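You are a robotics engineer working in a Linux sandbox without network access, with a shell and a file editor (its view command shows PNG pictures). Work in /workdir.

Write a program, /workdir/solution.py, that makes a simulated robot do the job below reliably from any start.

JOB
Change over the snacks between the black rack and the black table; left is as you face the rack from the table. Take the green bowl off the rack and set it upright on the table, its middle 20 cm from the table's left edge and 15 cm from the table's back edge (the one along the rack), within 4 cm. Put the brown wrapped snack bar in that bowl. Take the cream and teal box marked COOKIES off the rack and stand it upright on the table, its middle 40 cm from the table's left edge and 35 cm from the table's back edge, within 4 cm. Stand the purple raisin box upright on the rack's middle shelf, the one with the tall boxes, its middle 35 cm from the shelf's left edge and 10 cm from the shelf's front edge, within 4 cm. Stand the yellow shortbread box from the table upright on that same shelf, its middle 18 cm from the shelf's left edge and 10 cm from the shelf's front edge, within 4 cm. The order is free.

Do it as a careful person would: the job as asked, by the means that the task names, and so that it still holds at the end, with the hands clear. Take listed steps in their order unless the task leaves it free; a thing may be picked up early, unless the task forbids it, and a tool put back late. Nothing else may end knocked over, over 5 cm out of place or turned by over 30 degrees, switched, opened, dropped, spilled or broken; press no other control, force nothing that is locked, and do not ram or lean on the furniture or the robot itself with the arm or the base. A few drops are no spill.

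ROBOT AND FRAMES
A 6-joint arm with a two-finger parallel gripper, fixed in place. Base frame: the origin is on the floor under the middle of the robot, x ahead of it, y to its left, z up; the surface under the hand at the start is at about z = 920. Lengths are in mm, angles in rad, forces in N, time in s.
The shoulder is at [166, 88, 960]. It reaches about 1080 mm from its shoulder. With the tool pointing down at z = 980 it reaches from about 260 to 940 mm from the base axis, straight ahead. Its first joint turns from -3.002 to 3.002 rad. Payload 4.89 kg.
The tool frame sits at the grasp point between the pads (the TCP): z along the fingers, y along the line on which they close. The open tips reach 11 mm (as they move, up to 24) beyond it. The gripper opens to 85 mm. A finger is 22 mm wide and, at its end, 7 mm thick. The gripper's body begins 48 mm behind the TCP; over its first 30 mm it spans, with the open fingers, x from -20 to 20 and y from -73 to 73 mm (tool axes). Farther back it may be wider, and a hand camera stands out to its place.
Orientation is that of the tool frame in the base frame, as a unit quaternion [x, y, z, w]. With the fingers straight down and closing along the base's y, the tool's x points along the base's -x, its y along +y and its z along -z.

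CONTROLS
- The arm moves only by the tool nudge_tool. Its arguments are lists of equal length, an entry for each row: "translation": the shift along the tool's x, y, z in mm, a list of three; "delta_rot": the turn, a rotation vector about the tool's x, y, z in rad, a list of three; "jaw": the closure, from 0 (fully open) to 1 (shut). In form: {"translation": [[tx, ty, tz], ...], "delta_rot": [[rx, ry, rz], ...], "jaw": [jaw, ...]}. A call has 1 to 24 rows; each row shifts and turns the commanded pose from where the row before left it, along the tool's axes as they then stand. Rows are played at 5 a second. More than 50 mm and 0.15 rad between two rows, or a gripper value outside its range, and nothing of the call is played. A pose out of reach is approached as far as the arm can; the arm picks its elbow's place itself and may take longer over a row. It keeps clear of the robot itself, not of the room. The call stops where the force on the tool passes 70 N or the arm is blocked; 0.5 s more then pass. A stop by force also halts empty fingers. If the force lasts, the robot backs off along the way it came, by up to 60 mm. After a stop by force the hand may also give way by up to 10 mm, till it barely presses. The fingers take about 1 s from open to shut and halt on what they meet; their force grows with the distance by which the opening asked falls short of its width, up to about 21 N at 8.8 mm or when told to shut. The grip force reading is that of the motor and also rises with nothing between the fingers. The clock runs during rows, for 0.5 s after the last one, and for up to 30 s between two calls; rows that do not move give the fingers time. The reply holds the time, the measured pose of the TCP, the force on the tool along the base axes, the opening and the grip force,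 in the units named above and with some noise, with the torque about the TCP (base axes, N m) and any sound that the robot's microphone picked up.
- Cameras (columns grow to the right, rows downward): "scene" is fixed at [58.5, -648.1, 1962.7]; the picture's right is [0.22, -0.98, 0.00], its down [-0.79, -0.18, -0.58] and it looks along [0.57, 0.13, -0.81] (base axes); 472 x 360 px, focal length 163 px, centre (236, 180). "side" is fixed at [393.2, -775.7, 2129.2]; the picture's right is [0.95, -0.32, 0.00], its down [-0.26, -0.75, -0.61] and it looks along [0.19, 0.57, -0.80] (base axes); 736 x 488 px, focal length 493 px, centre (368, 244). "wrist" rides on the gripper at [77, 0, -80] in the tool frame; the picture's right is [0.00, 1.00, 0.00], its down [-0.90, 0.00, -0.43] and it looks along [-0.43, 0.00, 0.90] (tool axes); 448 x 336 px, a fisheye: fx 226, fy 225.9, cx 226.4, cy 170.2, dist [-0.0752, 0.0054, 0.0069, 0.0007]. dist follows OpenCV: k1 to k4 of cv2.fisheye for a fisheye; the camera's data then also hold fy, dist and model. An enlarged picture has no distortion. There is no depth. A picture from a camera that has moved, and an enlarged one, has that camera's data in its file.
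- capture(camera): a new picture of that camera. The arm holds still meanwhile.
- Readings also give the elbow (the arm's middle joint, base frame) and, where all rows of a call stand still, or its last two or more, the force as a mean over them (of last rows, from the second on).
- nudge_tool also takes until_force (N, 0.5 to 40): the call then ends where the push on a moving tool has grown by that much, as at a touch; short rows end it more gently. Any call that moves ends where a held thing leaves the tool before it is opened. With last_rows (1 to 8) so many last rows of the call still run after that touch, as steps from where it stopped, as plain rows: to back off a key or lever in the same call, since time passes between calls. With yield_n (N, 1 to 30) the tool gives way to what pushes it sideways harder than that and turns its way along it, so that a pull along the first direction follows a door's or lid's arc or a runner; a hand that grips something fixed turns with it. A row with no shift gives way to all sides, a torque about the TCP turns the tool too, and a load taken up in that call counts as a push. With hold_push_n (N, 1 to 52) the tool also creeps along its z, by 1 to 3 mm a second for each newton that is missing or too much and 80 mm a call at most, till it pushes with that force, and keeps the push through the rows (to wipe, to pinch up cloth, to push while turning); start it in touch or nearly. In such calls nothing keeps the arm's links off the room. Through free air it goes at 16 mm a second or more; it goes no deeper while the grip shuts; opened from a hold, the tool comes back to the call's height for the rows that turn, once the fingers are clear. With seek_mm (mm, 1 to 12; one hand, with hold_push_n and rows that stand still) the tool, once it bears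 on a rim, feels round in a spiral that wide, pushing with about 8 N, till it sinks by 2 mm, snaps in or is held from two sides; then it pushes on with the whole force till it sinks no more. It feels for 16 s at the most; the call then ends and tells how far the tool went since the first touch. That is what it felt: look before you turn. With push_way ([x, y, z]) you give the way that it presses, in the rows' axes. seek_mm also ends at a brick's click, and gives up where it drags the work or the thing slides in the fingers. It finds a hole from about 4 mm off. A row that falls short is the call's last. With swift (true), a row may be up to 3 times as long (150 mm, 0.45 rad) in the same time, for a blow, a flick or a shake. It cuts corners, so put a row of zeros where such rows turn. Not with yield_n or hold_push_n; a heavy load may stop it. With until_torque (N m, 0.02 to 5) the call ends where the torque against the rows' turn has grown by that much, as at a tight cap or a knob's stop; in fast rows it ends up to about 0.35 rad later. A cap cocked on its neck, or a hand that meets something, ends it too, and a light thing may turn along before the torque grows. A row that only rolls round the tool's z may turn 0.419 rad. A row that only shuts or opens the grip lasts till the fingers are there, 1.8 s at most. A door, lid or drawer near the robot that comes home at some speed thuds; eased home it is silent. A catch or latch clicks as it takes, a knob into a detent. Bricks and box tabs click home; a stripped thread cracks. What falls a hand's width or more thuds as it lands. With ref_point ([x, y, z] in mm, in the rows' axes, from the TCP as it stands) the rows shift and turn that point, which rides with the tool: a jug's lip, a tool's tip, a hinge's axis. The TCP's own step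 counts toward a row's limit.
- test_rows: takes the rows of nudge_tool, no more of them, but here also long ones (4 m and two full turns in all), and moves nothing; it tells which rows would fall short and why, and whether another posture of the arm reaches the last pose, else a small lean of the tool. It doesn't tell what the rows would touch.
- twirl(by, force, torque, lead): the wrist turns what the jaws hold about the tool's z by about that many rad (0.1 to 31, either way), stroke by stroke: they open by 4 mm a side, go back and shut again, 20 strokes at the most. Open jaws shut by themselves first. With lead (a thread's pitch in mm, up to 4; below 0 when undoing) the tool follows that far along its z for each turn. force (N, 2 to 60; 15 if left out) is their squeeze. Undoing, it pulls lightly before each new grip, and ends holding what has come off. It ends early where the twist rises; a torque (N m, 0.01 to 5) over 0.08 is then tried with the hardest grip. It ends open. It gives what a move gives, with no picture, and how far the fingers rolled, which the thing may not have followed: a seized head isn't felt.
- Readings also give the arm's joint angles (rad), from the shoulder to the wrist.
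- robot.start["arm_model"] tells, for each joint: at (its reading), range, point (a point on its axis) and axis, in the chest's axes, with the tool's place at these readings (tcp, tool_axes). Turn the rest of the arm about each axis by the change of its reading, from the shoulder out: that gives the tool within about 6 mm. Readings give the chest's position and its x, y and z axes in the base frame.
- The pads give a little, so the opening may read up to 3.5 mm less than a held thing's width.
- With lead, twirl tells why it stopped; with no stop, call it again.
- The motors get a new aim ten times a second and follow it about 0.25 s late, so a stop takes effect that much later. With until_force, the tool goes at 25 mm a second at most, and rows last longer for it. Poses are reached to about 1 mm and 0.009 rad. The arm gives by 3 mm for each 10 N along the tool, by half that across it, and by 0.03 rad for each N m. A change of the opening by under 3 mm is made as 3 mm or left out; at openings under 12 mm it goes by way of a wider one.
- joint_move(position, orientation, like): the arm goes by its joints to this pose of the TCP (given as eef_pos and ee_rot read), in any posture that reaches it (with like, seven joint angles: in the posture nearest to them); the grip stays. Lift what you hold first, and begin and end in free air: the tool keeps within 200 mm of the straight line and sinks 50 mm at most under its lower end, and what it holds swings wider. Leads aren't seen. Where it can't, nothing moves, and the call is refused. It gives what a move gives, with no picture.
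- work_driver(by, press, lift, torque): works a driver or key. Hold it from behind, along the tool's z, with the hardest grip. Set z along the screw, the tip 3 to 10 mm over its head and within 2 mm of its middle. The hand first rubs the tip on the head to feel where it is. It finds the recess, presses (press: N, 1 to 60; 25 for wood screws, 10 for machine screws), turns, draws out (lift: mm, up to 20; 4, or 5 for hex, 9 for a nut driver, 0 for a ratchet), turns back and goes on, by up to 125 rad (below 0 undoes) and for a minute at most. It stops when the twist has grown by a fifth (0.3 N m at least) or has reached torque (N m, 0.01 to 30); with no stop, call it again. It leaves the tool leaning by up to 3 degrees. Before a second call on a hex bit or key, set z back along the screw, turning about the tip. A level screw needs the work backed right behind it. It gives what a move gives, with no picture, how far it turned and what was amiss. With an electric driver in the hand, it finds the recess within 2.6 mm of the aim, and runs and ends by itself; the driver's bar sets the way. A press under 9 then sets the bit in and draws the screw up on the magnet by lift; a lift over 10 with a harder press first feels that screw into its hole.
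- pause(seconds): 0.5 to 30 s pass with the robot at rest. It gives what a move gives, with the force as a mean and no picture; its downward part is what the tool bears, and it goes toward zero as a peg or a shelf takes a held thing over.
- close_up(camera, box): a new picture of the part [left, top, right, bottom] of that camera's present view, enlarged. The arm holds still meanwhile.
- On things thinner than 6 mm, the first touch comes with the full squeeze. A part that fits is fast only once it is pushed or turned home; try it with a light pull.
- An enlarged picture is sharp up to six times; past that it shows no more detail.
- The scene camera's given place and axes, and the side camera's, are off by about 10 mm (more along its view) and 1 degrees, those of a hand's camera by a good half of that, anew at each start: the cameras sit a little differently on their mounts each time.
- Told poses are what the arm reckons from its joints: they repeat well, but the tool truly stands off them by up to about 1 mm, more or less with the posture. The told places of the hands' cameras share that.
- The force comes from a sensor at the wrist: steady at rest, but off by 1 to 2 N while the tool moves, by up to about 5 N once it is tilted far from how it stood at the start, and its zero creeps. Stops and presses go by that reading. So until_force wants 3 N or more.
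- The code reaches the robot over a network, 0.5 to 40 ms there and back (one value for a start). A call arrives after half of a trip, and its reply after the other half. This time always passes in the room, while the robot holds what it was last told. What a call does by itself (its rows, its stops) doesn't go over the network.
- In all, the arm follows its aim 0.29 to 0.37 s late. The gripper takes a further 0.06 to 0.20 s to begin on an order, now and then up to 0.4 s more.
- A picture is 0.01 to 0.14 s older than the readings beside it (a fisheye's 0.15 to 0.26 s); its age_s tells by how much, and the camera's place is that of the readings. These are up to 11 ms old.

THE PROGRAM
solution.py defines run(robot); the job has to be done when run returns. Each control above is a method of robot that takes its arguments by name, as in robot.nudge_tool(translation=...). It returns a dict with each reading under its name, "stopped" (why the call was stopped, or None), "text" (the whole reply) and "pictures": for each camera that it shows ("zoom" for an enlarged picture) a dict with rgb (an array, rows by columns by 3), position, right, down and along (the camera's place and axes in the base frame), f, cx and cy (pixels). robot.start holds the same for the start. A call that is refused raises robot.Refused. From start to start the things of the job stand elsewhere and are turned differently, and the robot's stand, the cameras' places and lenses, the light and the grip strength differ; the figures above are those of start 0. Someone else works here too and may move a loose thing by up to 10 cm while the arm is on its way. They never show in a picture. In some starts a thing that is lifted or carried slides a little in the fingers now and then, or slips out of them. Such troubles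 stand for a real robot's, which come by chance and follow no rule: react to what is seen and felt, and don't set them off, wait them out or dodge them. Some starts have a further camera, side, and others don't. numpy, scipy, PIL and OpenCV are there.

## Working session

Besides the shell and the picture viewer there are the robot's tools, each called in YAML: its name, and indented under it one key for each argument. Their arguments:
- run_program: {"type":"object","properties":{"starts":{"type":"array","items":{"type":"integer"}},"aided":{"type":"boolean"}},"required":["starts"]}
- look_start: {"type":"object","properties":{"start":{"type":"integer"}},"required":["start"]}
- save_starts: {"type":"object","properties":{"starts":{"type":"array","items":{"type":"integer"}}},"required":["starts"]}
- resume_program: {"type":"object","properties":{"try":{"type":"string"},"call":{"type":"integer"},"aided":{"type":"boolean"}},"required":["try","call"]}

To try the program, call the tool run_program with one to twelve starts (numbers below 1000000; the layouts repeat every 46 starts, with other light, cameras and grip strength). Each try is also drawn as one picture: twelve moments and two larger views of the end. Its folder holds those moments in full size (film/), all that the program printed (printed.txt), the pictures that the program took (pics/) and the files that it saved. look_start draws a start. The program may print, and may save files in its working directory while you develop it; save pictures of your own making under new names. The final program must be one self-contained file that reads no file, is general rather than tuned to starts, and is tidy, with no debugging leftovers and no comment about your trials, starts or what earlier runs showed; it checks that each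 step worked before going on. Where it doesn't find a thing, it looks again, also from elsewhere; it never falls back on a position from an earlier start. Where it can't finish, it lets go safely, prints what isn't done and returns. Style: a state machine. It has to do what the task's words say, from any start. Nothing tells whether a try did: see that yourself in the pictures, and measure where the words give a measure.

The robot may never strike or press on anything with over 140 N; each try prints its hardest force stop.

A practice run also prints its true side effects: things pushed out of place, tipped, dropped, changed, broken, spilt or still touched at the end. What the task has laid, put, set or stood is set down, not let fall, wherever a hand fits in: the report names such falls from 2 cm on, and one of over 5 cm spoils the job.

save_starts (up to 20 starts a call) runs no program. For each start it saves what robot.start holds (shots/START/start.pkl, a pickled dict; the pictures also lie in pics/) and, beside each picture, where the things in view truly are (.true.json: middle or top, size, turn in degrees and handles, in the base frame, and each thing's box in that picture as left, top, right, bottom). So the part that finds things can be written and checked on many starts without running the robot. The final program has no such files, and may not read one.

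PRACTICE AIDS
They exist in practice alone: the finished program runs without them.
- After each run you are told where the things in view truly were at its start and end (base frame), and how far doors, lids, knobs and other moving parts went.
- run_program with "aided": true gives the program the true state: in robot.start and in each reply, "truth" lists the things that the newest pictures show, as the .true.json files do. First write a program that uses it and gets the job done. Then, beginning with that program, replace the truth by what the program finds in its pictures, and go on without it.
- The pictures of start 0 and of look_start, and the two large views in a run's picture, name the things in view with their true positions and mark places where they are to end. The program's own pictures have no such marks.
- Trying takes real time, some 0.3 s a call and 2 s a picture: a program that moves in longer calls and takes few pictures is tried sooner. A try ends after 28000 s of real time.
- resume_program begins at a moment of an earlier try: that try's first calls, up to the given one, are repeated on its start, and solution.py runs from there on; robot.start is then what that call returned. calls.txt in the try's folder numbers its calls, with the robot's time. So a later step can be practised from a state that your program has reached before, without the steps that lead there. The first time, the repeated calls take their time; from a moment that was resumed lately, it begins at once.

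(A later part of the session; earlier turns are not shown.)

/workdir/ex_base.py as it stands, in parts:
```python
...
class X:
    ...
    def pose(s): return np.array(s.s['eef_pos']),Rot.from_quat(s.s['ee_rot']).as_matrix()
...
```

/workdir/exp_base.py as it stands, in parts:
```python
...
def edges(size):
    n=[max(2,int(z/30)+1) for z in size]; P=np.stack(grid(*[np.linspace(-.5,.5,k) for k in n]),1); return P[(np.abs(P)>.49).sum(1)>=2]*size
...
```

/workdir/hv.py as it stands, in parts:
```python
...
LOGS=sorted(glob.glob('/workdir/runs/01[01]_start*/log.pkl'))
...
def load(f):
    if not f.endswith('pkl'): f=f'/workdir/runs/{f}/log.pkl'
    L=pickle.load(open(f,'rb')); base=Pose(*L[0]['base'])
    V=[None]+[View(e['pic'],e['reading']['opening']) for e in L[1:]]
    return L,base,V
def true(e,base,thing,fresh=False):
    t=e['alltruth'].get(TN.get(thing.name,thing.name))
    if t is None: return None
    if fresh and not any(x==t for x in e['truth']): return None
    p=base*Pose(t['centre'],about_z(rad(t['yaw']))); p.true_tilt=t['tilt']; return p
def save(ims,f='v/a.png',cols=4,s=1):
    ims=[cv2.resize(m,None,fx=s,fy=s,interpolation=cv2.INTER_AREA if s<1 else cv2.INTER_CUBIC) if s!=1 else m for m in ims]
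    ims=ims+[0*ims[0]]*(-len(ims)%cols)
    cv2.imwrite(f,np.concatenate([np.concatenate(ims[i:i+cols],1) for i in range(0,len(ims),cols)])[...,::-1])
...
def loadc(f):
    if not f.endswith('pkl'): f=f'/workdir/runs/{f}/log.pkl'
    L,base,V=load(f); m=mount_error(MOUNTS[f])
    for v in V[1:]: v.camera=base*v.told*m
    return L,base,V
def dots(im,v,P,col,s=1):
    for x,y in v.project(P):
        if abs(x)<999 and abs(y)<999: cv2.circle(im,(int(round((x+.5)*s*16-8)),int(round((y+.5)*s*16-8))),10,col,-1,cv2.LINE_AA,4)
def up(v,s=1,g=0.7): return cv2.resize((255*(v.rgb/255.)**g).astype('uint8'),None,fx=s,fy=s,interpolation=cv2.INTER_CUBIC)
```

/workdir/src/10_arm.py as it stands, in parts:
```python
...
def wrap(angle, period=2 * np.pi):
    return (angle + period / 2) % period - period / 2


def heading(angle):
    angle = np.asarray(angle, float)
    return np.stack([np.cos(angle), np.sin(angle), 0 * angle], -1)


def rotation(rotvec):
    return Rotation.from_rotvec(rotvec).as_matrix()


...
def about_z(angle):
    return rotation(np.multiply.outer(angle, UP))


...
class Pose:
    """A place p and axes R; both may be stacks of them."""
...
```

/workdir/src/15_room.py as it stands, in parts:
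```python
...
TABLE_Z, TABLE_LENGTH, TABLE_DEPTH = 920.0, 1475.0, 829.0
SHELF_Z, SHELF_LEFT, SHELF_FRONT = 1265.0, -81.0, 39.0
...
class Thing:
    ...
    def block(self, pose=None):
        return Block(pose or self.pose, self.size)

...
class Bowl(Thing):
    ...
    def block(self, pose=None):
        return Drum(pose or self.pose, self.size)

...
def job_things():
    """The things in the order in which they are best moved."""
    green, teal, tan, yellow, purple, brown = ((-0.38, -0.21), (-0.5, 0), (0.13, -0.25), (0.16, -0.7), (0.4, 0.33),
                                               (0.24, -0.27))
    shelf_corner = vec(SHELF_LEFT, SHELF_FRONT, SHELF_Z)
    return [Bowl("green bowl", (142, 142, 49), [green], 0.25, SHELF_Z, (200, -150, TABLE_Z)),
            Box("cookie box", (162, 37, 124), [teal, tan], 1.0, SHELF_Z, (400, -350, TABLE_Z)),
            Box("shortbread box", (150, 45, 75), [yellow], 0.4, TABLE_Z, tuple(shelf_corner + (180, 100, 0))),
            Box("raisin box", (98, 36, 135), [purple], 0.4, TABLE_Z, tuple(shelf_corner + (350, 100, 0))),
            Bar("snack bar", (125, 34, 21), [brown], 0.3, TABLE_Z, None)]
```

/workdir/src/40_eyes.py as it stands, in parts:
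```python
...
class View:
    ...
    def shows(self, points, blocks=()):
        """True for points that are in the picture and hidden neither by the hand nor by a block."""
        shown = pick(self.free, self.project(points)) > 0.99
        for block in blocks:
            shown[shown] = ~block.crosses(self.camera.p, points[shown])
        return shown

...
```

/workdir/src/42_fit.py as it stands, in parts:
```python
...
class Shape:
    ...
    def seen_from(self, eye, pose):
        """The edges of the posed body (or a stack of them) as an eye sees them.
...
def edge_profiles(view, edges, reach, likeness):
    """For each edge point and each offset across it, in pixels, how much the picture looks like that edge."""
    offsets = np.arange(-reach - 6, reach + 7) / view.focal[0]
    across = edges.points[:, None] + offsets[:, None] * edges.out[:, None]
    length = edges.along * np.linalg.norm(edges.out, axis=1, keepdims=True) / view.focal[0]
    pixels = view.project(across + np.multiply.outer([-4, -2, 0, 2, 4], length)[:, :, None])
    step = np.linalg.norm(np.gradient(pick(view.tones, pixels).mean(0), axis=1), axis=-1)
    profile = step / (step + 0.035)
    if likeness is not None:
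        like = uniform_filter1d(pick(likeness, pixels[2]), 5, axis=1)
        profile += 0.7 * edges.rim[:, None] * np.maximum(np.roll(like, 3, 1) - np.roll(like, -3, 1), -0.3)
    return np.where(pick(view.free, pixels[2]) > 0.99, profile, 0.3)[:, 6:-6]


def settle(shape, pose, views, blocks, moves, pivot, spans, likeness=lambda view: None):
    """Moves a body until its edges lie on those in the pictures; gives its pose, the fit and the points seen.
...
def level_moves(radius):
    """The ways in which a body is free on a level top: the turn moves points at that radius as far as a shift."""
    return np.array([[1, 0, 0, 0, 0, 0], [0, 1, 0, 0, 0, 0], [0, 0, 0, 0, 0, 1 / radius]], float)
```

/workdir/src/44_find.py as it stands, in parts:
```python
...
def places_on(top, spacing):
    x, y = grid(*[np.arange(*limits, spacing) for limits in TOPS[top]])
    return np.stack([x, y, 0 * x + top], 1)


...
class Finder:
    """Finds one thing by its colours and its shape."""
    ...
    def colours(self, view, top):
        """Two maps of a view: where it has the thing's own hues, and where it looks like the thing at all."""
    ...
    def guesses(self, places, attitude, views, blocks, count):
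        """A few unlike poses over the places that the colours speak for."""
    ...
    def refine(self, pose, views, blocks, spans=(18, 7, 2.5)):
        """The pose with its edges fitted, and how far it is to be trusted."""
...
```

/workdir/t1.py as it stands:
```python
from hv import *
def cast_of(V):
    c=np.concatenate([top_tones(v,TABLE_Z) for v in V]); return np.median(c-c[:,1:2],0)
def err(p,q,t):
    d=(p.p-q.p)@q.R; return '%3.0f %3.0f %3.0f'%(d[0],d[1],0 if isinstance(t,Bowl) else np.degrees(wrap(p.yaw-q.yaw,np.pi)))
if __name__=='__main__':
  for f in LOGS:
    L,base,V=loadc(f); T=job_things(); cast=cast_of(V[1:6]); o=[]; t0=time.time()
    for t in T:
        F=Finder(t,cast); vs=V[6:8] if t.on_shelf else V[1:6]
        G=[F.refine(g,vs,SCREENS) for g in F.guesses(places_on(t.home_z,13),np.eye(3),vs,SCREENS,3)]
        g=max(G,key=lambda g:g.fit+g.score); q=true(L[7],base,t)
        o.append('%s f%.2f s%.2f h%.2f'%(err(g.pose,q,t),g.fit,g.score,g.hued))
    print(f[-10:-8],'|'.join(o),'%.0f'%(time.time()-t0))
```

```bash
cd /workdir; cat > t2.py <<'E'
from t1 import *
rng=np.random.default_rng(0)
def cases(L):
    i=8
    while i<len(L):
        e=L[i]
        if e['caller'][0]=='look_at':
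            yield 'pair',[i,i+1]; i+=2
        else:
            if e['caller'][0]=='approach': yield 'pre',[i]
            i+=1
def which(L,ids,T):
    e=L[ids[0]]
    if e['target'] is None: return [t for t in T if t.name==e['thing']][0]
    return min(T,key=lambda t:np.linalg.norm(e['poses'][t.name][0]-e['target']))
def job(f):
    L,base,V=loadc(f); T=job_things(); cast=cast_of(V[1:6]); out=[]
    for kind,ids in cases(L):
        t=which(L,ids,T); q=true(L[ids[-1]],base,t); vs=[V[i] for i in ids]
        if isinstance(t,Bar) and q.p[2]>945: continue
        F=Finder(t,cast); top=SHELF_Z if q.p[2]>SHELF_Z else TABLE_Z
        blocks=SCREENS+[o.block(true(L[ids[-1]],base,o)) for o in T if o is not t]
        P=places_on(top,12); P=P[np.linalg.norm((P-q.p)[:,:2],axis=1)<170]
        G=[F.refine(g,vs,blocks) for g in F.guesses(P,np.eye(3),vs,blocks,4)]
        G.append(F.refine(Pose(q.p+[*rng.normal(0,3,2),0],about_z(q.yaw+rng.normal(0,.03))),vs,blocks,(9,3)))
        row=[]
        for g in G:
            d=(g.pose.p-q.p)@q.R; row.append((d[0],d[1],0 if isinstance(t,Bowl) else np.degrees(wrap(g.pose.yaw-q.yaw,np.pi)),g.fit,g.score,g.hued,g.count))
        out.append((f.split('/')[-2],kind,ids[0],t.name,top,np.array(row)))
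    return out
if __name__=='__main__':
    from multiprocessing import Pool
    R=sum(Pool(2).map(job,LOGS),[]); pickle.dump(R,open('t2.pkl','wb'))
E
cat > t2s.py <<'E'
import pickle,numpy as np
np.set_printoptions(suppress=True,precision=2,linewidth=200)
R=pickle.load(open('t2.pkl','rb'))
for kind in('pair','pre'):
  for n in ['green bowl','cookie box','shortbread box','raisin box','snack bar']:
    rs=[r for r in R if r[1]==kind and r[3]==n]
    best=np.array([r[5][np.argmax(r[5][:,3]+r[5][:,4])] for r in rs]); loc=np.array([r[5][-1] for r in rs])
    wrong=np.concatenate([r[5][(np.hypot(*r[5][:,:2].T)>20)|(abs(r[5][:,2])>15)] for r in rs])
    pc=lambda a,q:np.percentile(a,q,axis=0) if len(a) else None
    print(kind,n[:5],len(rs),'mean',best[:,:3].mean(0),'|err| p50',pc(abs(best[:,:3]),50),'max',abs(best[:,:3]).max(0),'locmax',abs(loc[:,:3]).max(0),'\n     fit/score/hued/count min',best[:,3:].min(0),'p50',pc(best[:,3:],50),'wrong max',pc(wrong[:,3:6],100),'sum: min right %.2f max wrong %.2f'%((best[:,3]+best[:,4]).min(),(wrong[:,3]+wrong[:,4]).max(initial=0)))
    for r,b in zip(rs,best):
        if np.hypot(*b[:2])>7 or abs(b[2])>4.5: print('         BAD',r[:3],b)
E
time python t2.py; python t2s.py
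```

```text
pair green 34 mean [0.18 0.25 0.  ] |err| p50 [0.91 1.38 0.  ] max [4.83 3.95 0.  ] locmax [4.83 3.89 0.  ] 
     fit/score/hued/count min [  1.04   0.71   0.74 144.  ] p50 [  1.16   0.82   0.84 170.5 ] wrong max [0.76 0.72 0.88] sum: min right 1.77 max wrong 1.32
pair cooki 42 mean [-4.97  1.78 -0.31] |err| p50 [1.26 1.18 0.53] max [133.   141.36  69.  ] locmax [14.54  2.78  6.52] 
     fit/score/hued/count min [0. 0. 0. 0.] p50 [  1.18   0.78   0.06 235.  ] wrong max [0.92 0.82 0.24] sum: min right 0.00 max wrong 1.74
         BAD ('011_start13', 'pair', 21) [-91.9  141.36 -69.     0.     0.     0.     0.  ]
         BAD ('011_start4', 'pair', 29) [-133.    -50.28   49.39    0.65    0.07    0.     18.  ]
pair short 29 mean [-0.    0.99 -0.32] |err| p50 [0.99 0.92 0.36] max [3.23 4.28 1.42] locmax [3.63 4.28 1.49] 
     fit/score/hued/count min [  1.11   0.47   0.4  136.  ] p50 [  1.25   0.77   0.7  196.  ] wrong max [1.   0.76 0.79] sum: min right 1.58 max wrong 1.72
pair raisi 28 mean [-0.06  0.64 -0.24] |err| p50 [1.31 0.58 0.62] max [4.47 3.1  3.13] locmax [3.82 3.1  3.13] 
     fit/score/hued/count min [  1.04   0.51   0.33 119.  ] p50 [  1.21   0.67   0.58 204.  ] wrong max [0.95 0.74 0.8 ] sum: min right 1.60 max wrong 1.59
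pair snack 14 mean [ 0.51  0.04 -0.03] |err| p50 [1.13 0.82 0.5 ] max [2.27 2.24 1.07] locmax [2.27 2.72 1.07] 
     fit/score/hued/count min [ 1.27  0.73  0.69 92.  ] p50 [ 1.32  0.81  0.8  92.  ] wrong max [1.06 0.57 0.62] sum: min right 2.07 max wrong 1.62
pre green 20 mean [0.51 1.25 0.  ] |err| p50 [2.75 2.42 0.  ] max [6.58 4.36 0.  ] locmax [6.51 4.36 0.  ] 
     fit/score/hued/count min [ 1.06  0.59  0.61 64.  ] p50 [ 1.14  0.79  0.81 81.  ] wrong max [0.74 0.74 0.84] sum: min right 1.73 max wrong 1.38
pre cooki 21 mean [2.01 7.42 6.48] |err| p50 [1.64 2.1  0.65] max [124.35  98.63  80.53] locmax [ 3.21 10.82  7.88] 
     fit/score/hued/count min [0.71 0.45 0.04 9.  ] p50 [ 1.15  0.7   0.21 97.  ] wrong max [1.16 0.81 0.53] sum: min right 1.46 max wrong 1.97
         BAD ('010_start0', 'pre', 21) [93.46 98.07 63.63  0.71  0.75  0.53 42.  ]
         BAD ('011_start2', 'pre', 18) [-124.35   -2.1    -2.81    0.85    0.7     0.34    9.  ]
         BAD ('011_start26', 'pre', 18) [-0.56 -7.79  5.23  1.28  0.73  0.04 46.  ]
         BAD ('011_start27', 'pre', 42) [ -1.1   -6.68  -5.57   1.14   0.62   0.15 138.  ]
         BAD ('011_start9', 'pre', 18) [75.25 98.63 80.53  0.81  0.78  0.37 44.  ]
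pre short 15 mean [-0.31  0.75 -0.23] |err| p50 [1.31 0.75 0.32] max [4.33 2.21 0.94] locmax [2.58 2.19 1.02] 
     fit/score/hued/count min [ 0.89  0.54  0.46 54.  ] p50 [ 1.41  0.72  0.64 82.  ] wrong max [1.21 0.73 0.76] sum: min right 1.45 max wrong 1.94
pre raisi 14 mean [-41.93  -8.05   1.43] |err| p50 [2.42 3.73 6.39] max [195.05  83.48  82.71] locmax [17.13  5.55  7.05] 
     fit/score/hued/count min [ 0.86  0.19  0.25 48.  ] p50 [ 1.2   0.59  0.43 48.  ] wrong max [1.14 0.91 0.95] sum: min right 1.28 max wrong 1.94
         BAD ('010_start1', 'pre', 50) [-195.05   -4.99   82.71    1.03    0.91    0.95   95.  ]
         BAD ('011_start17', 'pre', 42) [ 0.34 -4.42  7.    1.09  0.19  0.25 48.  ]
         BAD ('011_start35', 'pre', 34) [  9.79 -22.02 -23.36   1.14   0.38   0.4   48.  ]
         BAD ('011_start4', 'pre', 41) [-17.13   3.88  -7.05   1.12   0.43   0.43  48.  ]
         BAD ('011_start43', 'pre', 42) [-159.84   -3.58  -53.      0.86    0.69    0.71   75.  ]
         BAD ('011_start45', 'pre', 37) [-146.04    5.36  -26.05    0.93    0.59    0.59   95.  ]
         BAD ('011_start7', 'pre', 37) [ 2.95  5.05  5.78  1.33  0.37  0.38 95.  ]
         BAD ('011_start9', 'pre', 34) [-81.1  -83.48  34.51   0.9    0.65   0.68  95.  ]
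pre snack 14 mean [-1.64 -0.34 -0.12] |err| p50 [1.24 0.55 0.4 ] max [16.96  3.03  1.68] locmax [2.67 3.29 0.93] 
     fit/score/hued/count min [ 1.06  0.6   0.55 46.  ] p50 [ 1.3   0.69  0.68 46.  ] wrong max [0.99 0.54 0.56] sum: min right 1.78 max wrong 1.53
         BAD ('011_start17', 'pre', 50) [-16.96  -0.91  -1.68   1.06   0.79   0.8   46.  ]
real	1m12.113s
user	2m2.431s
sys	0m10.207s
```

```bash
cd /workdir; cat > t3.py <<'E'
from t1 import *
from t2 import which
ims=[]
for run,i in eval(sys.argv[1]):
    L,base,V=loadc(run); T=job_things(); cast=cast_of(V[1:6]); t=which(L,[i],T); q=true(L[i],base,t); v=V[i]; F=Finder(t,cast)
    top=SHELF_Z if q.p[2]>SHELF_Z else TABLE_Z
    im=up(v); e=F.fine.seen_from(v.camera.p,q); dots(im,v,e.points[e.seen&v.shows(e.points,SCREENS)],(255,0,0)); ims.append(im)
    c=F.colours(v,top); ims.append((np.dstack([c[...,1],c[...,0],v.free*.3])*255).astype('uint8'))
    g=F.refine(q,[v],SCREENS,(4,)); print(run,i,g.fit,g.score,g.hued,g.count)
save(ims,cols=4)
E
python t3.py "[('011_start17',42),('011_start35',34),('011_start4',41),('010_start0',21),('011_start2',18),('011_start9',18)]"
```

```text
011_start17 42 1.0841131210327148 0.18934792994669897 0.24999462422870453 48
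011_start35 34 0.9760275589792352 0.3338370023867785 0.381111048516773 95
011_start4 41 1.0802753766377766 0.3964021531819123 0.40428715092795237 48
010_start0 21 0.7101754727570907 -0.26009418347697233 0.04708452238923027 46
011_start2 18 1.0337690270465354 0.494529989890722 0.564219838096982 46
011_start9 18 0.8774276039817116 0.38178361597515287 0.004457889923027584 110
```

View /workdir/v/a.png

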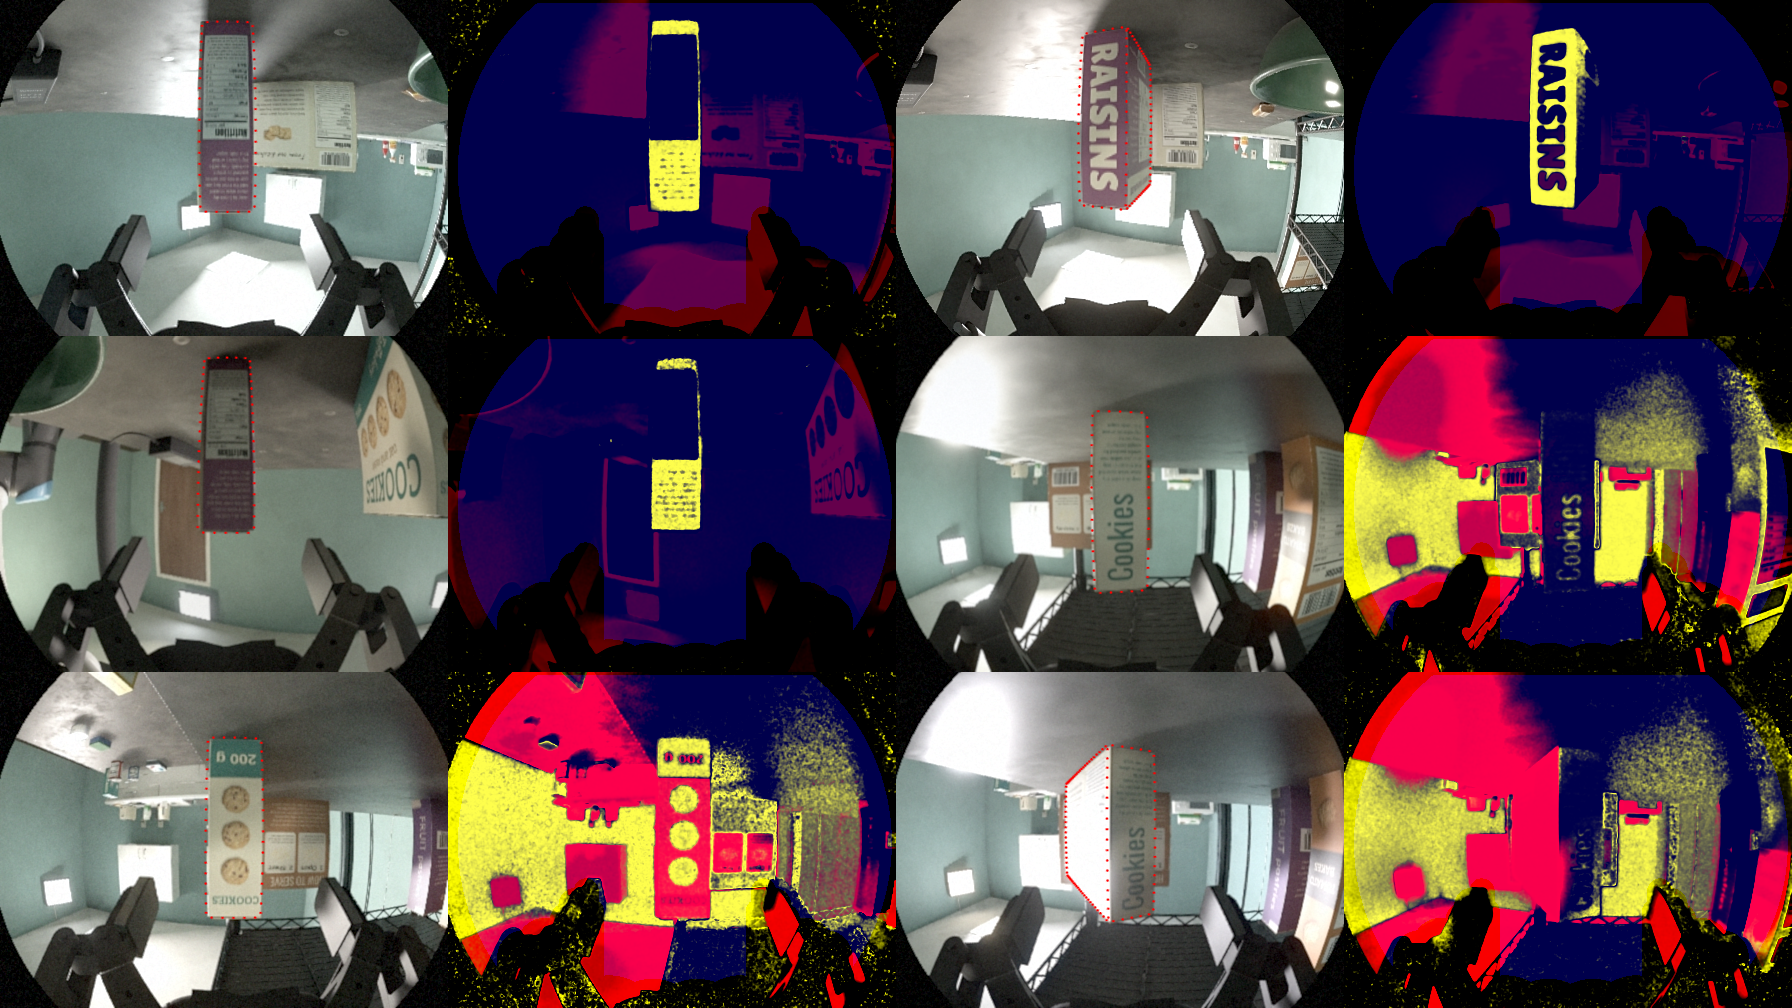

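```bash
cd /workdir; python - <<'E'
p='/workdir/src/42_fit.py'; s=open(p).read()
s=s.replace('''    length = edges.along * np.linalg.norm(edges.out, axis=1, keepdims=True) / view.focal[0]
''','''    length = edges.along * np.maximum(np.linalg.norm(edges.out, axis=1, keepdims=True) / view.focal[0], 1)
''')
open(p,'w').write(s)
p='/workdir/src/15_room.py'; s=open(p).read()
s=s.replace('''    green, teal, tan, yellow, purple, brown = ((-0.38, -0.21), (-0.5, 0), (0.13, -0.25), (0.16, -0.7), (0.4, 0.33),
                                               (0.24, -0.27))
''','''    green, teal, yellow, purple, brown = (-0.38, -0.21), (-0.8, 0), (0.16, -0.7), (0.4, 0.33), (0.24, -0.27)
''').replace("[teal, tan]","[teal]")
open(p,'w').write(s)
E
cat > t4.py <<'E'
from t1 import *
from t2 import which,cases
rng=np.random.default_rng(0)
def stat(F,p,v,blocks,top):
    t=F.thing; moves=level_moves(t.size[0]/2)[:2 if isinstance(t,Bowl) else 3]
    p,fit,n=settle(F.fine,p,[v],blocks,moves,p.p,(5,2))
    e=F.fine.seen_from(v.camera.p,p); e=e[e.seen&v.shows(e.points,blocks)]
    if len(e.points)<10: return 0,0,0,0
    P=edge_profiles(v,e,6,None); peak=P[:,5:8].max(1); side=np.minimum(P[:,:3].mean(1),P[:,-3:].mean(1))
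    P2=edge_profiles(v,e,1,F.colours(v,top)[...,1].copy())
    return fit,((peak>0.5)&(peak>=P[:,2:11].max(1)-0.03)).mean(),(peak-(P[:,:3].mean(1)+P[:,-3:].mean(1))/2).mean(),P2.max(1).mean()
def job(f):
    L,base,V=loadc(f); T=job_things(); cast=cast_of(V[1:6]); out=[]
    for kind,ids in cases(L):
        if kind!='pre': continue
        t=which(L,ids,T); q=true(L[ids[-1]],base,t); v=V[ids[0]]; F=Finder(t,cast); top=SHELF_Z if q.p[2]>SHELF_Z else TABLE_Z
        if np.linalg.norm(L[ids[0]]['poses'][t.name][0]-q.p)>10: continue
        blocks=SCREENS+[o.block(true(L[ids[-1]],base,o)) for o in T if o is not t]
        for k in range(3): out.append((t.name,0,stat(F,Pose(q.p+[*rng.normal(0,2,2),0],about_z(q.yaw+rng.normal(0,.015))),v,blocks,top),f[-19:-8],ids[0]))
        for k in range(10): d=rng.uniform(22,100); out.append((t.name,d,stat(F,Pose(q.p+d*heading(rng.uniform(0,7)),about_z(q.yaw+rng.normal(0,.02))),v,blocks,top),f[-19:-8],ids[0]))
    return out
if __name__=='__main__':
    from multiprocessing import Pool
    R=sum(Pool(2).map(job,LOGS),[]); np.set_printoptions(precision=2)
    for n in [t.name for t in job_things()]:
        a=np.array([r[2] for r in R if r[0]==n and r[1]==0]); b=np.array([r[2] for r in R if r[0]==n and r[1]>0])
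        print(n[:5],'right min',a.min(0),'p5',np.percentile(a,5,0),'p50',np.median(a,0),'| wrong p50',np.median(b,0),'p97',np.percentile(b,97,0),'max',b.max(0))
E
time python t4.py
```

```text
green right min [0.81 0.64 0.24 1.09] p5 [0.83 0.74 0.27 1.1 ] p50 [0.86 0.86 0.33 1.21] | wrong p50 [0.47 0.32 0.11 0.57] p97 [0.62 0.51 0.16 0.76] max [0.69 0.56 0.2  0.87]
cooki right min [0.74 0.71 0.36 0.81] p5 [0.8  0.72 0.37 0.91] p50 [0.87 0.89 0.45 1.28] | wrong p50 [0.53 0.41 0.18 0.61] p97 [0.71 0.68 0.37 0.93] max [0.84 0.8  0.44 1.15]
short right min [0.68 0.71 0.4  0.92] p5 [0.69 0.72 0.4  0.94] p50 [0.9  0.95 0.46 1.42] | wrong p50 [0.47 0.34 0.17 0.55] p97 [0.63 0.57 0.28 0.92] max [0.73 0.71 0.31 1.1 ]
raisi right min [0.8  0.71 0.26 1.02] p5 [0.81 0.73 0.32 1.02] p50 [0.87 0.88 0.4  1.27] | wrong p50 [0.55 0.44 0.21 0.61] p97 [0.76 0.76 0.39 1.04] max [0.86 0.85 0.44 1.14]
snack right min [0.78 0.72 0.3  1.25] p5 [0.78 0.78 0.31 1.26] p50 [0.84 0.91 0.37 1.36] | wrong p50 [0.47 0.36 0.13 0.51] p97 [0.71 0.68 0.27 1.01] max [0.78 0.83 0.35 1.12]
real	0m20.812s
user	0m33.368s
sys	0m4.208s
```

```bash
cd /workdir; cat > t5.py <<'E'
from t1 import *
rng=np.random.default_rng(0)
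def job(f):
    L,base,V=loadc(f); T=job_things(); cast=cast_of(V[1:6]); out=[]
    for i in range(8,len(L)):
        e=L[i]
        if e['caller'][0]!='in_hand': continue
        t=[t for t in T if t.name==e['thing']][0]; v=V[i]; F=Finder(t,cast); q=true(e,base,t)
        tool=base*Pose(e['reading']['eef_pos'],Rotation.from_quat(e['reading']['ee_rot']).as_matrix())
        x,y,z=tool.R.T; moves=np.array([[*x,0,0,0],[*z,0,0,0],[0,0,0,*(y/70)]])
        top=SHELF_Z if q.p[2]>SHELF_Z-50 else TABLE_Z
        for k in range(2):
            hold=Pose(*e['hold'])
            if k: hold=Pose([*(rng.normal(0,3.5,3)*[1,0,1])],rotation([0,rng.normal(0,0.06),0]))*hold
            p0=tool*hold
            p,fit,n=settle(F.fine,p0,[v],[],moves,tool.p+z*5,(14,5,2),lambda view:F.colours(view,top)[...,1].copy())
            out.append((t.name,k,f[-19:-8],i,e['state'],np.r_[(p.p-q.p)@tool.R,np.degrees(p.tilt)-q.true_tilt,(p0.p-q.p)@tool.R,np.degrees(p0.tilt)-q.true_tilt,fit,n,tool.R[2,0]]))
    return out
if __name__=='__main__':
    from multiprocessing import Pool
    R=sum(Pool(2).map(job,LOGS),[])
    for n in [t.name for t in job_things()]:
      for k in(0,1):
        a=np.array([r[5] for r in R if r[0]==n and r[1]==k])
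        print(n[:5],k,len(a),'p50',np.median(abs(a),0)[:8],'p90',np.percentile(abs(a),90,0)[:8],'max',abs(a).max(0)[:8],'fit',np.percentile(a[:,8],[0,50]).round(2).tolist(),'n',np.percentile(a[:,9],[0,50]))
    for r in R:
        if r[1]==0 and (np.linalg.norm(r[5][:3])>9 or abs(r[5][3])>6): print(r)
E
time python t5.py
```

```text
green 0 44 p50 [2.7 0.3 1.9 0.8 0.7 0.3 0.6 0.7] p90 [4.7 2.3 4.6 4.  2.1 2.3 3.8 4. ] max [ 7.2  4.4 11.4  7.5  5.5  4.4  9.6 10.6] fit [0.73, 1.13] n [56. 59.]
green 1 44 p50 [2.9 0.3 1.9 0.6 2.8 0.3 2.7 1.3] p90 [4.9 2.3 4.3 3.8 8.1 2.3 7.6 6.3] max [ 7.3  4.4 10.8  9.6 15.2  4.4 16.2  7.5] fit [0.72, 1.13] n [56. 59.]
cooki 0 62 p50 [3.1 0.5 7.6 1.3 0.4 0.5 0.6 0.2] p90 [10.7  1.9 16.3  3.7  2.4  1.9  6.   0.8] max [17.8 23.6 21.5  9.1 16.5 23.6 20.4  4.8] fit [0.51, 0.96] n [18.  38.5]
cooki 1 62 p50 [3.6 0.5 7.3 1.6 2.7 0.5 3.3 3.2] p90 [13.6  1.9 15.1  6.2 10.2  1.9  8.6  5.2] max [38.8 23.6 21.8 14.5 18.2 23.6 22.  12.7] fit [0.48, 0.97] n [19. 38.]
short 0 42 p50 [2.2 0.3 8.2 0.6 0.3 0.3 0.6 0.3] p90 [ 4.   0.7 13.4  3.9  1.   0.7  1.8  0.6] max [ 5.   1.2 17.6  4.9  1.9  1.2  5.7  2.9] fit [0.58, 0.98] n [19. 30.]
short 1 42 p50 [2.6 0.3 7.3 0.8 3.  0.3 3.1 1.9] p90 [ 6.8  0.7 13.4  3.8  6.3  0.7  6.1  5.4] max [12.   1.2 21.5 14.8  9.1  1.2  8.9 13. ] fit [0.62, 1.01] n [18.  29.5]
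raisi 0 42 p50 [5.2 0.3 7.7 0.7 0.6 0.3 0.3 0.2] p90 [12.9  0.7 13.6  3.9  1.2  0.7  1.6  0.6] max [21.8  1.9 21.1  7.6  4.7  1.9  6.4  2.7] fit [0.8, 1.13] n [20. 33.]
raisi 1 42 p50 [5.1 0.3 7.9 0.9 3.4 0.3 3.6 2.1] p90 [16.9  0.7 14.3  4.2  7.5  0.7  7.4  6.6] max [22.1  1.9 21.5 11.4 10.5  1.9 11.7  8.8] fit [0.78, 1.14] n [20.  32.5]
snack 0 42 p50 [1.4 0.3 5.6 3.2 0.3 0.3 0.5 0.3] p90 [ 3.6  1.  11.8  8.   0.8  1.   1.1  0.6] max [ 6.6  2.7 17.  16.7  1.3  2.7  2.7  4.1] fit [0.91, 1.17] n [24.  32.5]
snack 1 42 p50 [1.4 0.3 5.2 3.4 2.3 0.3 2.4 1.8] p90 [ 3.4  1.  11.1  8.   5.2  1.   5.6  5.5] max [ 6.5  2.7 16.6 16.6  6.6  2.7  9.5  8.3] fit [0.87, 1.17] n [24.  32.5]
('cookie box', 0, '/010_start0', 22, 'take', array([-15.8,   1.9,  12.8,   1.5,   0.4,   1.9,  -2.4,   0.2,   0.8,  22. ,  -0.9]))
('cookie box', 0, '/010_start0', 23, 'carry', array([ 3.1,  0.1, 17.6,  1.1, -0.2,  0.1,  0.1,  0.1,  0.8, 30. , -0.9]))
('cookie box', 0, '/010_start0', 24, 'carry', array([-15.1,   0.1,  21.5,  -0.7,  -0.3,   0.1,   0.3,  -0. ,   0.5,  34. ,  -0.9]))
('shortbread box', 0, '/010_start0', 31, 'take', array([ 4. ,  0.5, 13.6,  1.4, -0.1,  0.5, -2.1,  0.4,  1.2, 30. , -0.7]))
('shortbread box', 0, '/010_start0', 32, 'carry', array([ 3.7, -0.9, 13.4,  0.4, -0.3, -0.9,  0.7,  0.4,  1. , 46. , -0.7]))
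('shortbread box', 0, '/010_start0', 33, 'set_down', array([ 5. ,  0.8, 14. ,  4.4,  0.3,  0.8, -0.2,  0.1,  0.7, 51. , -0.7]))
('raisin box', 0, '/010_start0', 39, 'take', array([-3. ,  0.6, 20.2,  4.2,  1.1,  0.6,  0.5,  0.7,  0.9, 36. , -0.9]))
('raisin box', 0, '/010_start0', 40, 'carry', array([-6.3,  0.5, 12.7,  0.8, -1. ,  0.5, -0.2,  0.4,  0.9, 33. , -0.9]))
('raisin box', 0, '/010_start0', 41, 'set_down', array([-8.7, -0.4,  7. ,  0.2, -0.1, -0.4,  0.1, -0.8,  1.1, 28. , -0.9]))
('snack bar', 0, '/010_start0', 48, 'carry', array([-1.7,  0.2, 14.6,  0.5, -0.4,  0.2, -0.2,  0.4,  1.2, 35. , -0. ]))
('snack bar', 0, '/010_start0', 49, 'set_down', array([-2. , -0.1,  8.9, -7.2, -0.1, -0.1, -0.5,  0.3,  1.2, 34. ,  0.3]))
('cookie box', 0, '/010_start1', 28, 'carry', array([ 1.9, -0.7, 14.2,  1.8, -0.5, -0.7, -0.2,  0.2,  1. , 72. ,  0.9]))
('cookie box', 0, '/010_start1', 35, 'take', array([-10.8,  -0.3,   5.5,   1.3,   0.5,  -0.3,   0.3,   0.1,   1.5,  38. ,  -0.8]))
('cookie box', 0, '/010_start1', 36, 'carry', array([-10.1,   0.5,   4.9,   0.5,  -0. ,   0.5,  -0.8,   0.2,   1.5,  36. ,  -0.8]))
('cookie box', 0, '/010_start1', 37, 'set_down', array([ 7.1,  0.6,  8.1,  1.6,  1.2,  0.6, -0. ,  0.3,  0.5, 31. , -0.8]))
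('shortbread box', 0, '/010_start1', 43, 'take', array([ 2.5, -0.1, 12.1,  0.6,  0.2, -0.1, -1.4,  0.3,  0.9, 52. , -0.7]))
('shortbread box', 0, '/010_start1', 44, 'carry', array([ 2.1, -0. , 10.8,  0.3, -0.2, -0. , -0.6,  0.5,  0.8, 52. , -0.7]))
('shortbread box', 0, '/010_start1', 45, 'set_down', array([ 3. ,  0.6, 12.4,  0.1, -0.2,  0.6,  0.6,  0.1,  0.8, 52. , -0.7]))
('raisin box', 0, '/010_start1', 52, 'carry', array([-9.2,  0.1,  4.4,  7.6,  0.6,  0.1,  0.6,  0.1,  0.9, 35. , -0.9]))
('raisin box', 0, '/010_start1', 53, 'set_down', array([-8.2, -0.1,  6.2,  0.6, -1.5, -0.1, -0.4,  0.2,  1.3, 35. , -0.9]))
('cookie box', 0, '011_start13', 25, 'carry', array([ 4.6, -0. , 10.8,  0.9, -0.4, -0. ,  0.3,  0.8,  1. , 39. , -0.6]))
('cookie box', 0, '011_start13', 26, 'set_down', array([ -9.7,   1.5, -10.8,  -0.2,  -1.3,   1.5,  -0.3,  -0.6,   0.7,  28. ,  -0.6]))
('shortbread box', 0, '011_start13', 34, 'set_down', array([-3.5,  0.2, 12.5,  0.6,  0.5,  0.2,  0.6,  0.5,  1.4, 20. ,  0.6]))
('snack bar', 0, '011_start13', 48, 'take', array([-2.2, -0.5,  9.3,  3.2, -0.5, -0.5, -0.2,  0.4,  1.1, 31. , -0.3]))
('snack bar', 0, '011_start13', 49, 'carry', array([-3.2, -1. , 10.3,  4.1, -0.1, -1. , -0.6,  0.5,  1.1, 35. , -0.3]))
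('snack bar', 0, '011_start13', 50, 'set_down', array([-6.6,  0.8, 13.6, -8.4, -0.1,  0.8, -1.1, -1.9,  0.9, 36. ,  0.1]))
('cookie box', 0, '011_start17', 27, 'take', array([ 4.6,  0.3,  9. ,  3.2, -1. ,  0.3, -0. ,  0.2,  1. , 60. , -0.7]))
('cookie box', 0, '011_start17', 28, 'carry', array([ 4.3,  0.7,  8.9,  3. , -0.4,  0.7,  0.2,  0.3,  1. , 60. , -0.7]))
('cookie box', 0, '011_start17', 29, 'set_down', array([-0.4, -1.2, 11.2,  1.9,  1.3, -1.2, -1. ,  0.1,  0.8, 57. , -0.7]))
('raisin box', 0, '011_start17', 43, 'take', array([ 2.8, -0. , 12.1,  0.9,  0.4, -0. , -0.2,  0.2,  1.1, 27. , -1. ]))
('raisin box', 0, '011_start17', 44, 'carry', array([-9.7, -0. ,  8.3,  0.1, -0.2, -0. ,  0.5,  0.1,  1. , 30. , -1. ]))
('snack bar', 0, '011_start17', 52, 'carry', array([-1.3, -0.2,  8.6,  7.8,  0.4, -0.2, -0.3,  0.2,  1.1, 28. ,  0. ]))
('cookie box', 0, '/011_start2', 19, 'take', array([ 3.1,  0.4, 11. ,  2.2,  1.2,  0.4, -1.4,  0.1,  0.9, 30. , -0.9]))
('cookie box', 0, '/011_start2', 21, 'set_down', array([ 2.2, -0.3, 21.2,  9.1, -0.4, -0.3,  0. ,  0.1,  0.7, 35. , -0.9]))
('shortbread box', 0, '/011_start2', 27, 'take', array([ 1.9, -0. , 11.3,  0.6,  1.2, -0. , -3.9,  0.5,  0.9, 52. , -0.6]))
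('shortbread box', 0, '/011_start2', 28, 'carry', array([ 1.4, -0.9,  9.9,  0.6,  0.3, -0.9, -0.4,  0.5,  0.9, 51. , -0.6]))
('shortbread box', 0, '/011_start2', 29, 'set_down', array([ 3.8,  0.7, 17.6,  0.1,  0.3,  0.7,  0.9, -0.6,  0.6, 59. , -0.6]))
('raisin box', 0, '/011_start2', 35, 'take', array([10.1, -0.1, 10.4,  0.4,  1.2, -0.1,  0.6,  0.1,  1.1, 25. , -0.9]))
('cookie box', 0, '011_start26', 19, 'take', array([-1.1, -0.2,  5. ,  6.8, -0.1, -0.2, -1.4,  0.3,  1.2, 32. , -0.9]))
('cookie box', 0, '011_start26', 20, 'carry', array([-1.5,  0.4,  5.2,  6.7, -0.4,  0.4, -0.1,  0. ,  1.2, 32. , -0.9]))
('cookie box', 0, '011_start26', 21, 'set_down', array([-11. ,   0.5,  12.3,   0.8,   0.1,   0.5,  -0.1,   0.2,   0.8,  25. ,  -0.9]))
('raisin box', 0, '011_start26', 35, 'take', array([-14. ,  -0.3,   5.1,   0.5,   0.8,  -0.3,   0.6,   0.1,   1.2,  24. ,  -1. ]))
('raisin box', 0, '011_start26', 36, 'carry', array([-15. ,  -0.3,   3.5,   0.2,  -0.6,  -0.3,  -0.3,   0.2,   1.2,  23. ,  -1. ]))
('green bowl', 0, '011_start27', 17, 'take', array([ 7.2, -4.4,  3.7,  7.5,  0.7, -4.4, -9.6,  7.3,  0.9, 64. , -0. ]))
('green bowl', 0, '011_start27', 18, 'carry', array([-2.3, -0.5, 11.1,  7.5,  0.1, -0.5,  0.1,  7.5,  1.1, 61. ,  0. ]))
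('green bowl', 0, '011_start27', 19, 'set_down', array([ -1.1,  -2.6, -11.4,  -6.2,  -1.2,  -2.6,  -4.7, -10.6,   0.7,  57. ,   0. ]))
('shortbread box', 0, '011_start27', 27, 'take', array([ 2.6,  0.3, 11.9,  0.5, -0.3,  0.3, -0.9,  0.2,  0.7, 51. , -0.7]))
('shortbread box', 0, '011_start27', 28, 'carry', array([ 1.7, -0.3, 10.4,  0.4,  0.3, -0.3,  0.1,  0.2,  0.6, 52. , -0.7]))
('cookie box', 0, '011_start27', 35, 'take', array([-4. , 23.6,  6.2,  3.4, -2.5, 23.6, -7.1,  0.4,  0.7, 84. ,  1. ]))
('cookie box', 0, '011_start27', 36, 'carry', array([ 5.1, -6.6, -5.2,  0.9,  3.9, -6.6, -4.9, -3.6,  0.6, 85. ,  1. ]))
('cookie box', 0, '011_start27', 37, 'set_down', array([ -3.1, -17.2,   3.1,   3.5,   2.1, -17.2,  -4.1,  -3.9,   0.5,  85. ,   1. ]))
('cookie box', 0, '011_start27', 43, 'take', array([ 3.8, -0.4,  9.6,  1.1,  0.4, -0.4,  0. ,  0.3,  0.8, 61. , -0.7]))
('cookie box', 0, '011_start27', 44, 'carry', array([ 5.6,  0.4, 16.5,  1.3, -0.8,  0.4,  1.1,  0.3,  0.9, 63. , -0.7]))
('cookie box', 0, '011_start27', 45, 'set_down', array([-8.8,  0.3,  8. , -0.7, -3.3,  0.3, -3. , -0.7,  0.8, 39. , -0.7]))
('raisin box', 0, '011_start27', 51, 'take', array([ 3.3,  0.1, 11. ,  3.9,  0.7,  0.1, -1.7,  0.2,  1.2, 38. , -0.9]))
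('raisin box', 0, '011_start27', 52, 'carry', array([ 3.3,  0.5, 12.1,  3.9,  0.3,  0.5, -0.2,  0.1,  1.2, 38. , -0.9]))
('cookie box', 0, '011_start35', 20, 'carry', array([-2.2,  0.1, 10.4,  2.1,  0.3,  0.1, -0. ,  0.4,  1.3, 60. ,  1. ]))
('raisin box', 0, '011_start35', 35, 'take', array([-10.7,   0.3,   7.8,   1. ,   0.8,   0.3,  -5.2,   0.4,   1.2,  39. ,  -1. ]))
('raisin box', 0, '011_start35', 36, 'carry', array([ 3.5, -0.6, 12.5,  0.8,  0.7, -0.6, -0.5,  0.2,  1.2, 41. , -1. ]))
('raisin box', 0, '011_start35', 37, 'set_down', array([ 2.6,  1. , 10.7, -0.5, -0.1,  1. ,  0.2, -0.5,  1.3, 39. , -1. ]))
('snack bar', 0, '011_start35', 45, 'set_down', array([-4.1,  0.9, 11.6, -4.1,  0.1,  0.9,  0.2, -0.3,  1.3, 37. ,  0.1]))
('cookie box', 0, '011_start36', 19, 'take', array([  8.5, -20.1,  -3.5,   1.9,   3.8, -20.1, -16.3,   0.3,   1. ,  76. ,  -1. ]))
('cookie box', 0, '011_start36', 20, 'carry', array([-2.4,  3.2, 12.2, -1.5, -4.4,  3.2, -2.3, -3.9,  0.5, 30. , -1. ]))
('cookie box', 0, '011_start36', 21, 'set_down', array([-17.8,  18.8, -19.1,  -1.2,  -1.7,  18.8,  -5.1,  -4.8,   0.6,  71. ,  -1. ]))
('cookie box', 0, '011_start36', 27, 'take', array([ 4.1,  0.3, 11.9,  0.1,  0.9,  0.3,  0. ,  0.1,  0.9, 61. , -0.7]))
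('cookie box', 0, '011_start36', 28, 'carry', array([ 4.8, -0.7, 14.4,  1.6, -0.6, -0.7, -0.6,  0.2,  1. , 64. , -0.7]))
('cookie box', 0, '011_start36', 29, 'set_down', array([ 1.7,  0.4, 17. ,  1.4, -0.3,  0.4,  0.9,  0.2,  0.9, 65. , -0.7]))
('shortbread box', 0, '011_start36', 35, 'take', array([ 3.5, -0.4, 13.2,  0.6, -0.2, -0.4, -0.1,  0.1,  0.9, 49. , -0.7]))
('shortbread box', 0, '011_start36', 36, 'carry', array([ 4. ,  0.2, 13.6,  0.6,  1. ,  0.2, -0. ,  0.1,  0.9, 49. , -0.7]))
('shortbread box', 0, '011_start36', 37, 'set_down', array([ 4.2,  0.3, 12.8,  1. , -0.2,  0.3, -0.7,  0.5,  0.9, 47. , -0.7]))
('raisin box', 0, '011_start36', 43, 'take', array([11.8, -0.7, 13.6,  2.8,  0.8, -0.7,  0.3,  0.3,  1.4, 28. , -0.9]))
('raisin box', 0, '011_start36', 44, 'carry', array([-7.3,  0.4,  7.4,  0.4, -0.2,  0.4,  0. ,  0.5,  1.1, 32. , -0.9]))
('raisin box', 0, '011_start36', 45, 'set_down', array([-9.8,  0.4,  2.5,  1.2, -0.3,  0.4,  0.3,  0.1,  1.3, 28. , -0.9]))
('snack bar', 0, '011_start36', 51, 'take', array([ 1.7, -2.7, 17. , 16.7, -0.2, -2.7,  0.2,  0.6,  0.9, 28. ,  0.4]))
('snack bar', 0, '011_start36', 52, 'carry', array([ 6. , -0.2,  2.9, 16. ,  1.1, -0.2,  0.4,  0.6,  1.2, 27. ,  0.4]))
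('snack bar', 0, '011_start36', 53, 'set_down', array([-4.5,  0.1, 15.4,  8. , -0.8,  0.1, -0.5, -0.2,  1.3, 32. ,  0.7]))
('cookie box', 0, '/011_start4', 27, 'take', array([-8.4, -1.2,  5.5,  0.9, -0.2, -1.2,  1.5,  0.2,  1.4, 37. , -0.7]))
('shortbread box', 0, '/011_start4', 35, 'carry', array([ 2.2, -0.4, 11.1,  4. ,  0.8, -0.4,  0.2,  0.3,  0.7, 49. , -0.7]))
('raisin box', 0, '/011_start4', 42, 'take', array([-3.6, -0.1, 21.1,  3.1,  0.8, -0.1, -0.1,  0.1,  0.8, 37. , -0.9]))
('raisin box', 0, '/011_start4', 43, 'carry', array([-18.2,  -0.5,  13.3,   0.7,   0.6,  -0.5,  -0.2,   0.1,   0.8,  32. ,  -0.9]))
('raisin box', 0, '/011_start4', 44, 'set_down', array([-21.8,  -0. ,  14.9,   0.7,  -3.9,  -0. ,  -2.6,  -0.9,   1. ,  32. ,  -0.9]))
('snack bar', 0, '/011_start4', 50, 'take', array([-0.9,  0.6, 10.8,  0.3, -0.6,  0.6,  1.2,  0.3,  1.1, 43. , -0.4]))
('snack bar', 0, '/011_start4', 51, 'carry', array([-0.9, -0.3, 11.8,  0.4,  0.3, -0.3,  0.1,  0.4,  1. , 45. , -0.4]))
('cookie box', 0, '011_start43', 27, 'take', array([-14.2,   1.4,  -3.8,   0.8,  -0.5,   1.4,   0.4,   0.2,   1.3,  35. ,  -0.7]))
('cookie box', 0, '011_start43', 29, 'set_down', array([ 7.3, -0.6, 14. ,  2.1,  0.4, -0.6, -2.7, -0.5,  0.6, 55. , -0.7]))
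('raisin box', 0, '011_start43', 43, 'take', array([-8.8,  0.5,  4.5,  0.8,  0.8,  0.5,  0.2,  0.1,  1. , 35. , -0.9]))
('raisin box', 0, '011_start43', 44, 'carry', array([-12.9,  -0.2,   6.1,   1.5,   0.4,  -0.2,   0.5,   0.2,   1.1,  33. ,  -0.9]))
('snack bar', 0, '011_start43', 53, 'set_down', array([-1.4, -1.9,  7.6,  8.4, -1.1, -1.9,  0. ,  0. ,  1.1, 35. , -0.3]))
('cookie box', 0, '011_start45', 19, 'take', array([-0.7,  0.5,  8.9,  6.8, -0.5,  0.5, -0.7,  0.3,  1.2, 31. , -0.9]))
('cookie box', 0, '011_start45', 20, 'carry', array([ 2.5,  0.2, 10.6,  2. ,  0.9,  0.2, -0.1,  0.4,  1.4, 30. , -0.9]))
('cookie box', 0, '011_start45', 21, 'set_down', array([ 2.1, -0.6, 11.8,  2.3, -1.5, -0.6, -0.2,  0.2,  1.4, 30. , -0.9]))
('shortbread box', 0, '011_start45', 30, 'take', array([ 3.4,  0.1,  8.4,  0.4,  1.9,  0.1, -0.3,  0.1,  1.5, 30. , -0.7]))
('shortbread box', 0, '011_start45', 32, 'set_down', array([ 3.8,  0. ,  8.4,  0.9,  0.2,  0. , -0.4,  0.2,  1.5, 30. , -0.7]))
('raisin box', 0, '011_start45', 38, 'take', array([ 4.6,  0. , 13.7,  3.6, -0. ,  0. , -0.1,  0.1,  1. , 38. , -0.9]))
('raisin box', 0, '011_start45', 39, 'carry', array([ 2.3, -0.1, 11.8,  0.5,  0.4, -0.1, -0.2,  0.2,  1.1, 37. , -0.9]))
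('raisin box', 0, '011_start45', 40, 'set_down', array([-8.3, -0.4,  6.8,  5.7, -4.7, -0.4,  1.3, -2.7,  1.1, 32. , -0.9]))
('snack bar', 0, '011_start45', 48, 'set_down', array([-2.2,  0.1, 10.5, -7.3, -0.6,  0.1,  2.7, -4.1,  1.2, 30. ,  0.3]))
('cookie box', 0, '/011_start7', 22, 'take', array([ 2.6, -0.1, 12.9,  3.2,  0.4, -0.1, -0.4,  0.2,  1.1, 38. , -0.8]))
('cookie box', 0, '/011_start7', 23, 'carry', array([ 3.3, -0.3, 13.7,  2.4,  0.1, -0.3,  0.5,  0.1,  1. , 38. , -0.8]))
('cookie box', 0, '/011_start7', 24, 'set_down', array([ 3.3,  0.5, 17.9,  0.1, -0.7,  0.5,  0.6,  0.1,  1. , 37. , -0.8]))
('shortbread box', 0, '/011_start7', 30, 'take', array([ 1.3, -1.2, 11.6,  0.9,  0.4, -1.2, -4.8,  0.6,  1.3, 28. , -0.7]))
('raisin box', 0, '/011_start7', 38, 'take', array([ 4. ,  0.4, 11.2,  0.3,  0.1,  0.4,  0.3,  0.2,  1.4, 35. , -0.9]))
('raisin box', 0, '/011_start7', 39, 'carry', array([ 2.9, -0.8, 11.9,  0.3, -0.3, -0.8,  0. ,  0.3,  1.3, 34. , -0.9]))
('raisin box', 0, '/011_start7', 40, 'set_down', array([ 2.1, -0.1,  9.7,  0.3, -1. , -0.1, -0.5,  0.3,  1.2, 34. , -0.9]))
('snack bar', 0, '/011_start7', 48, 'set_down', array([-3.6,  0.7,  7.5, -6.3, -0. ,  0.7,  0.5, -0.6,  1.2, 29. ,  0.3]))
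('cookie box', 0, '/011_start9', 21, 'set_down', array([-13.6,   0.6,  14.3,   0.5,  -0.3,   0.6,   1. ,   0.1,   0.8,  26. ,  -0.9]))
('raisin box', 0, '/011_start9', 35, 'take', array([-12.7,   0.3,   9.7,   0.1,   4.2,   0.3,  -6.4,   0. ,   1.1,  32. ,  -0.9]))
('raisin box', 0, '/011_start9', 36, 'carry', array([ 4.9, -0.1, 13.5,  0.3,  0.2, -0.1, -0.5,  0.3,  1.2, 36. , -0.9]))
('snack bar', 0, '/011_start9', 44, 'carry', array([ 0.1, -0.9,  9. ,  7.7,  0.2, -0.9,  0. ,  0.1,  1. , 30. , -0. ]))
real	0m17.545s
user	0m26.334s
sys	0m5.101s
```

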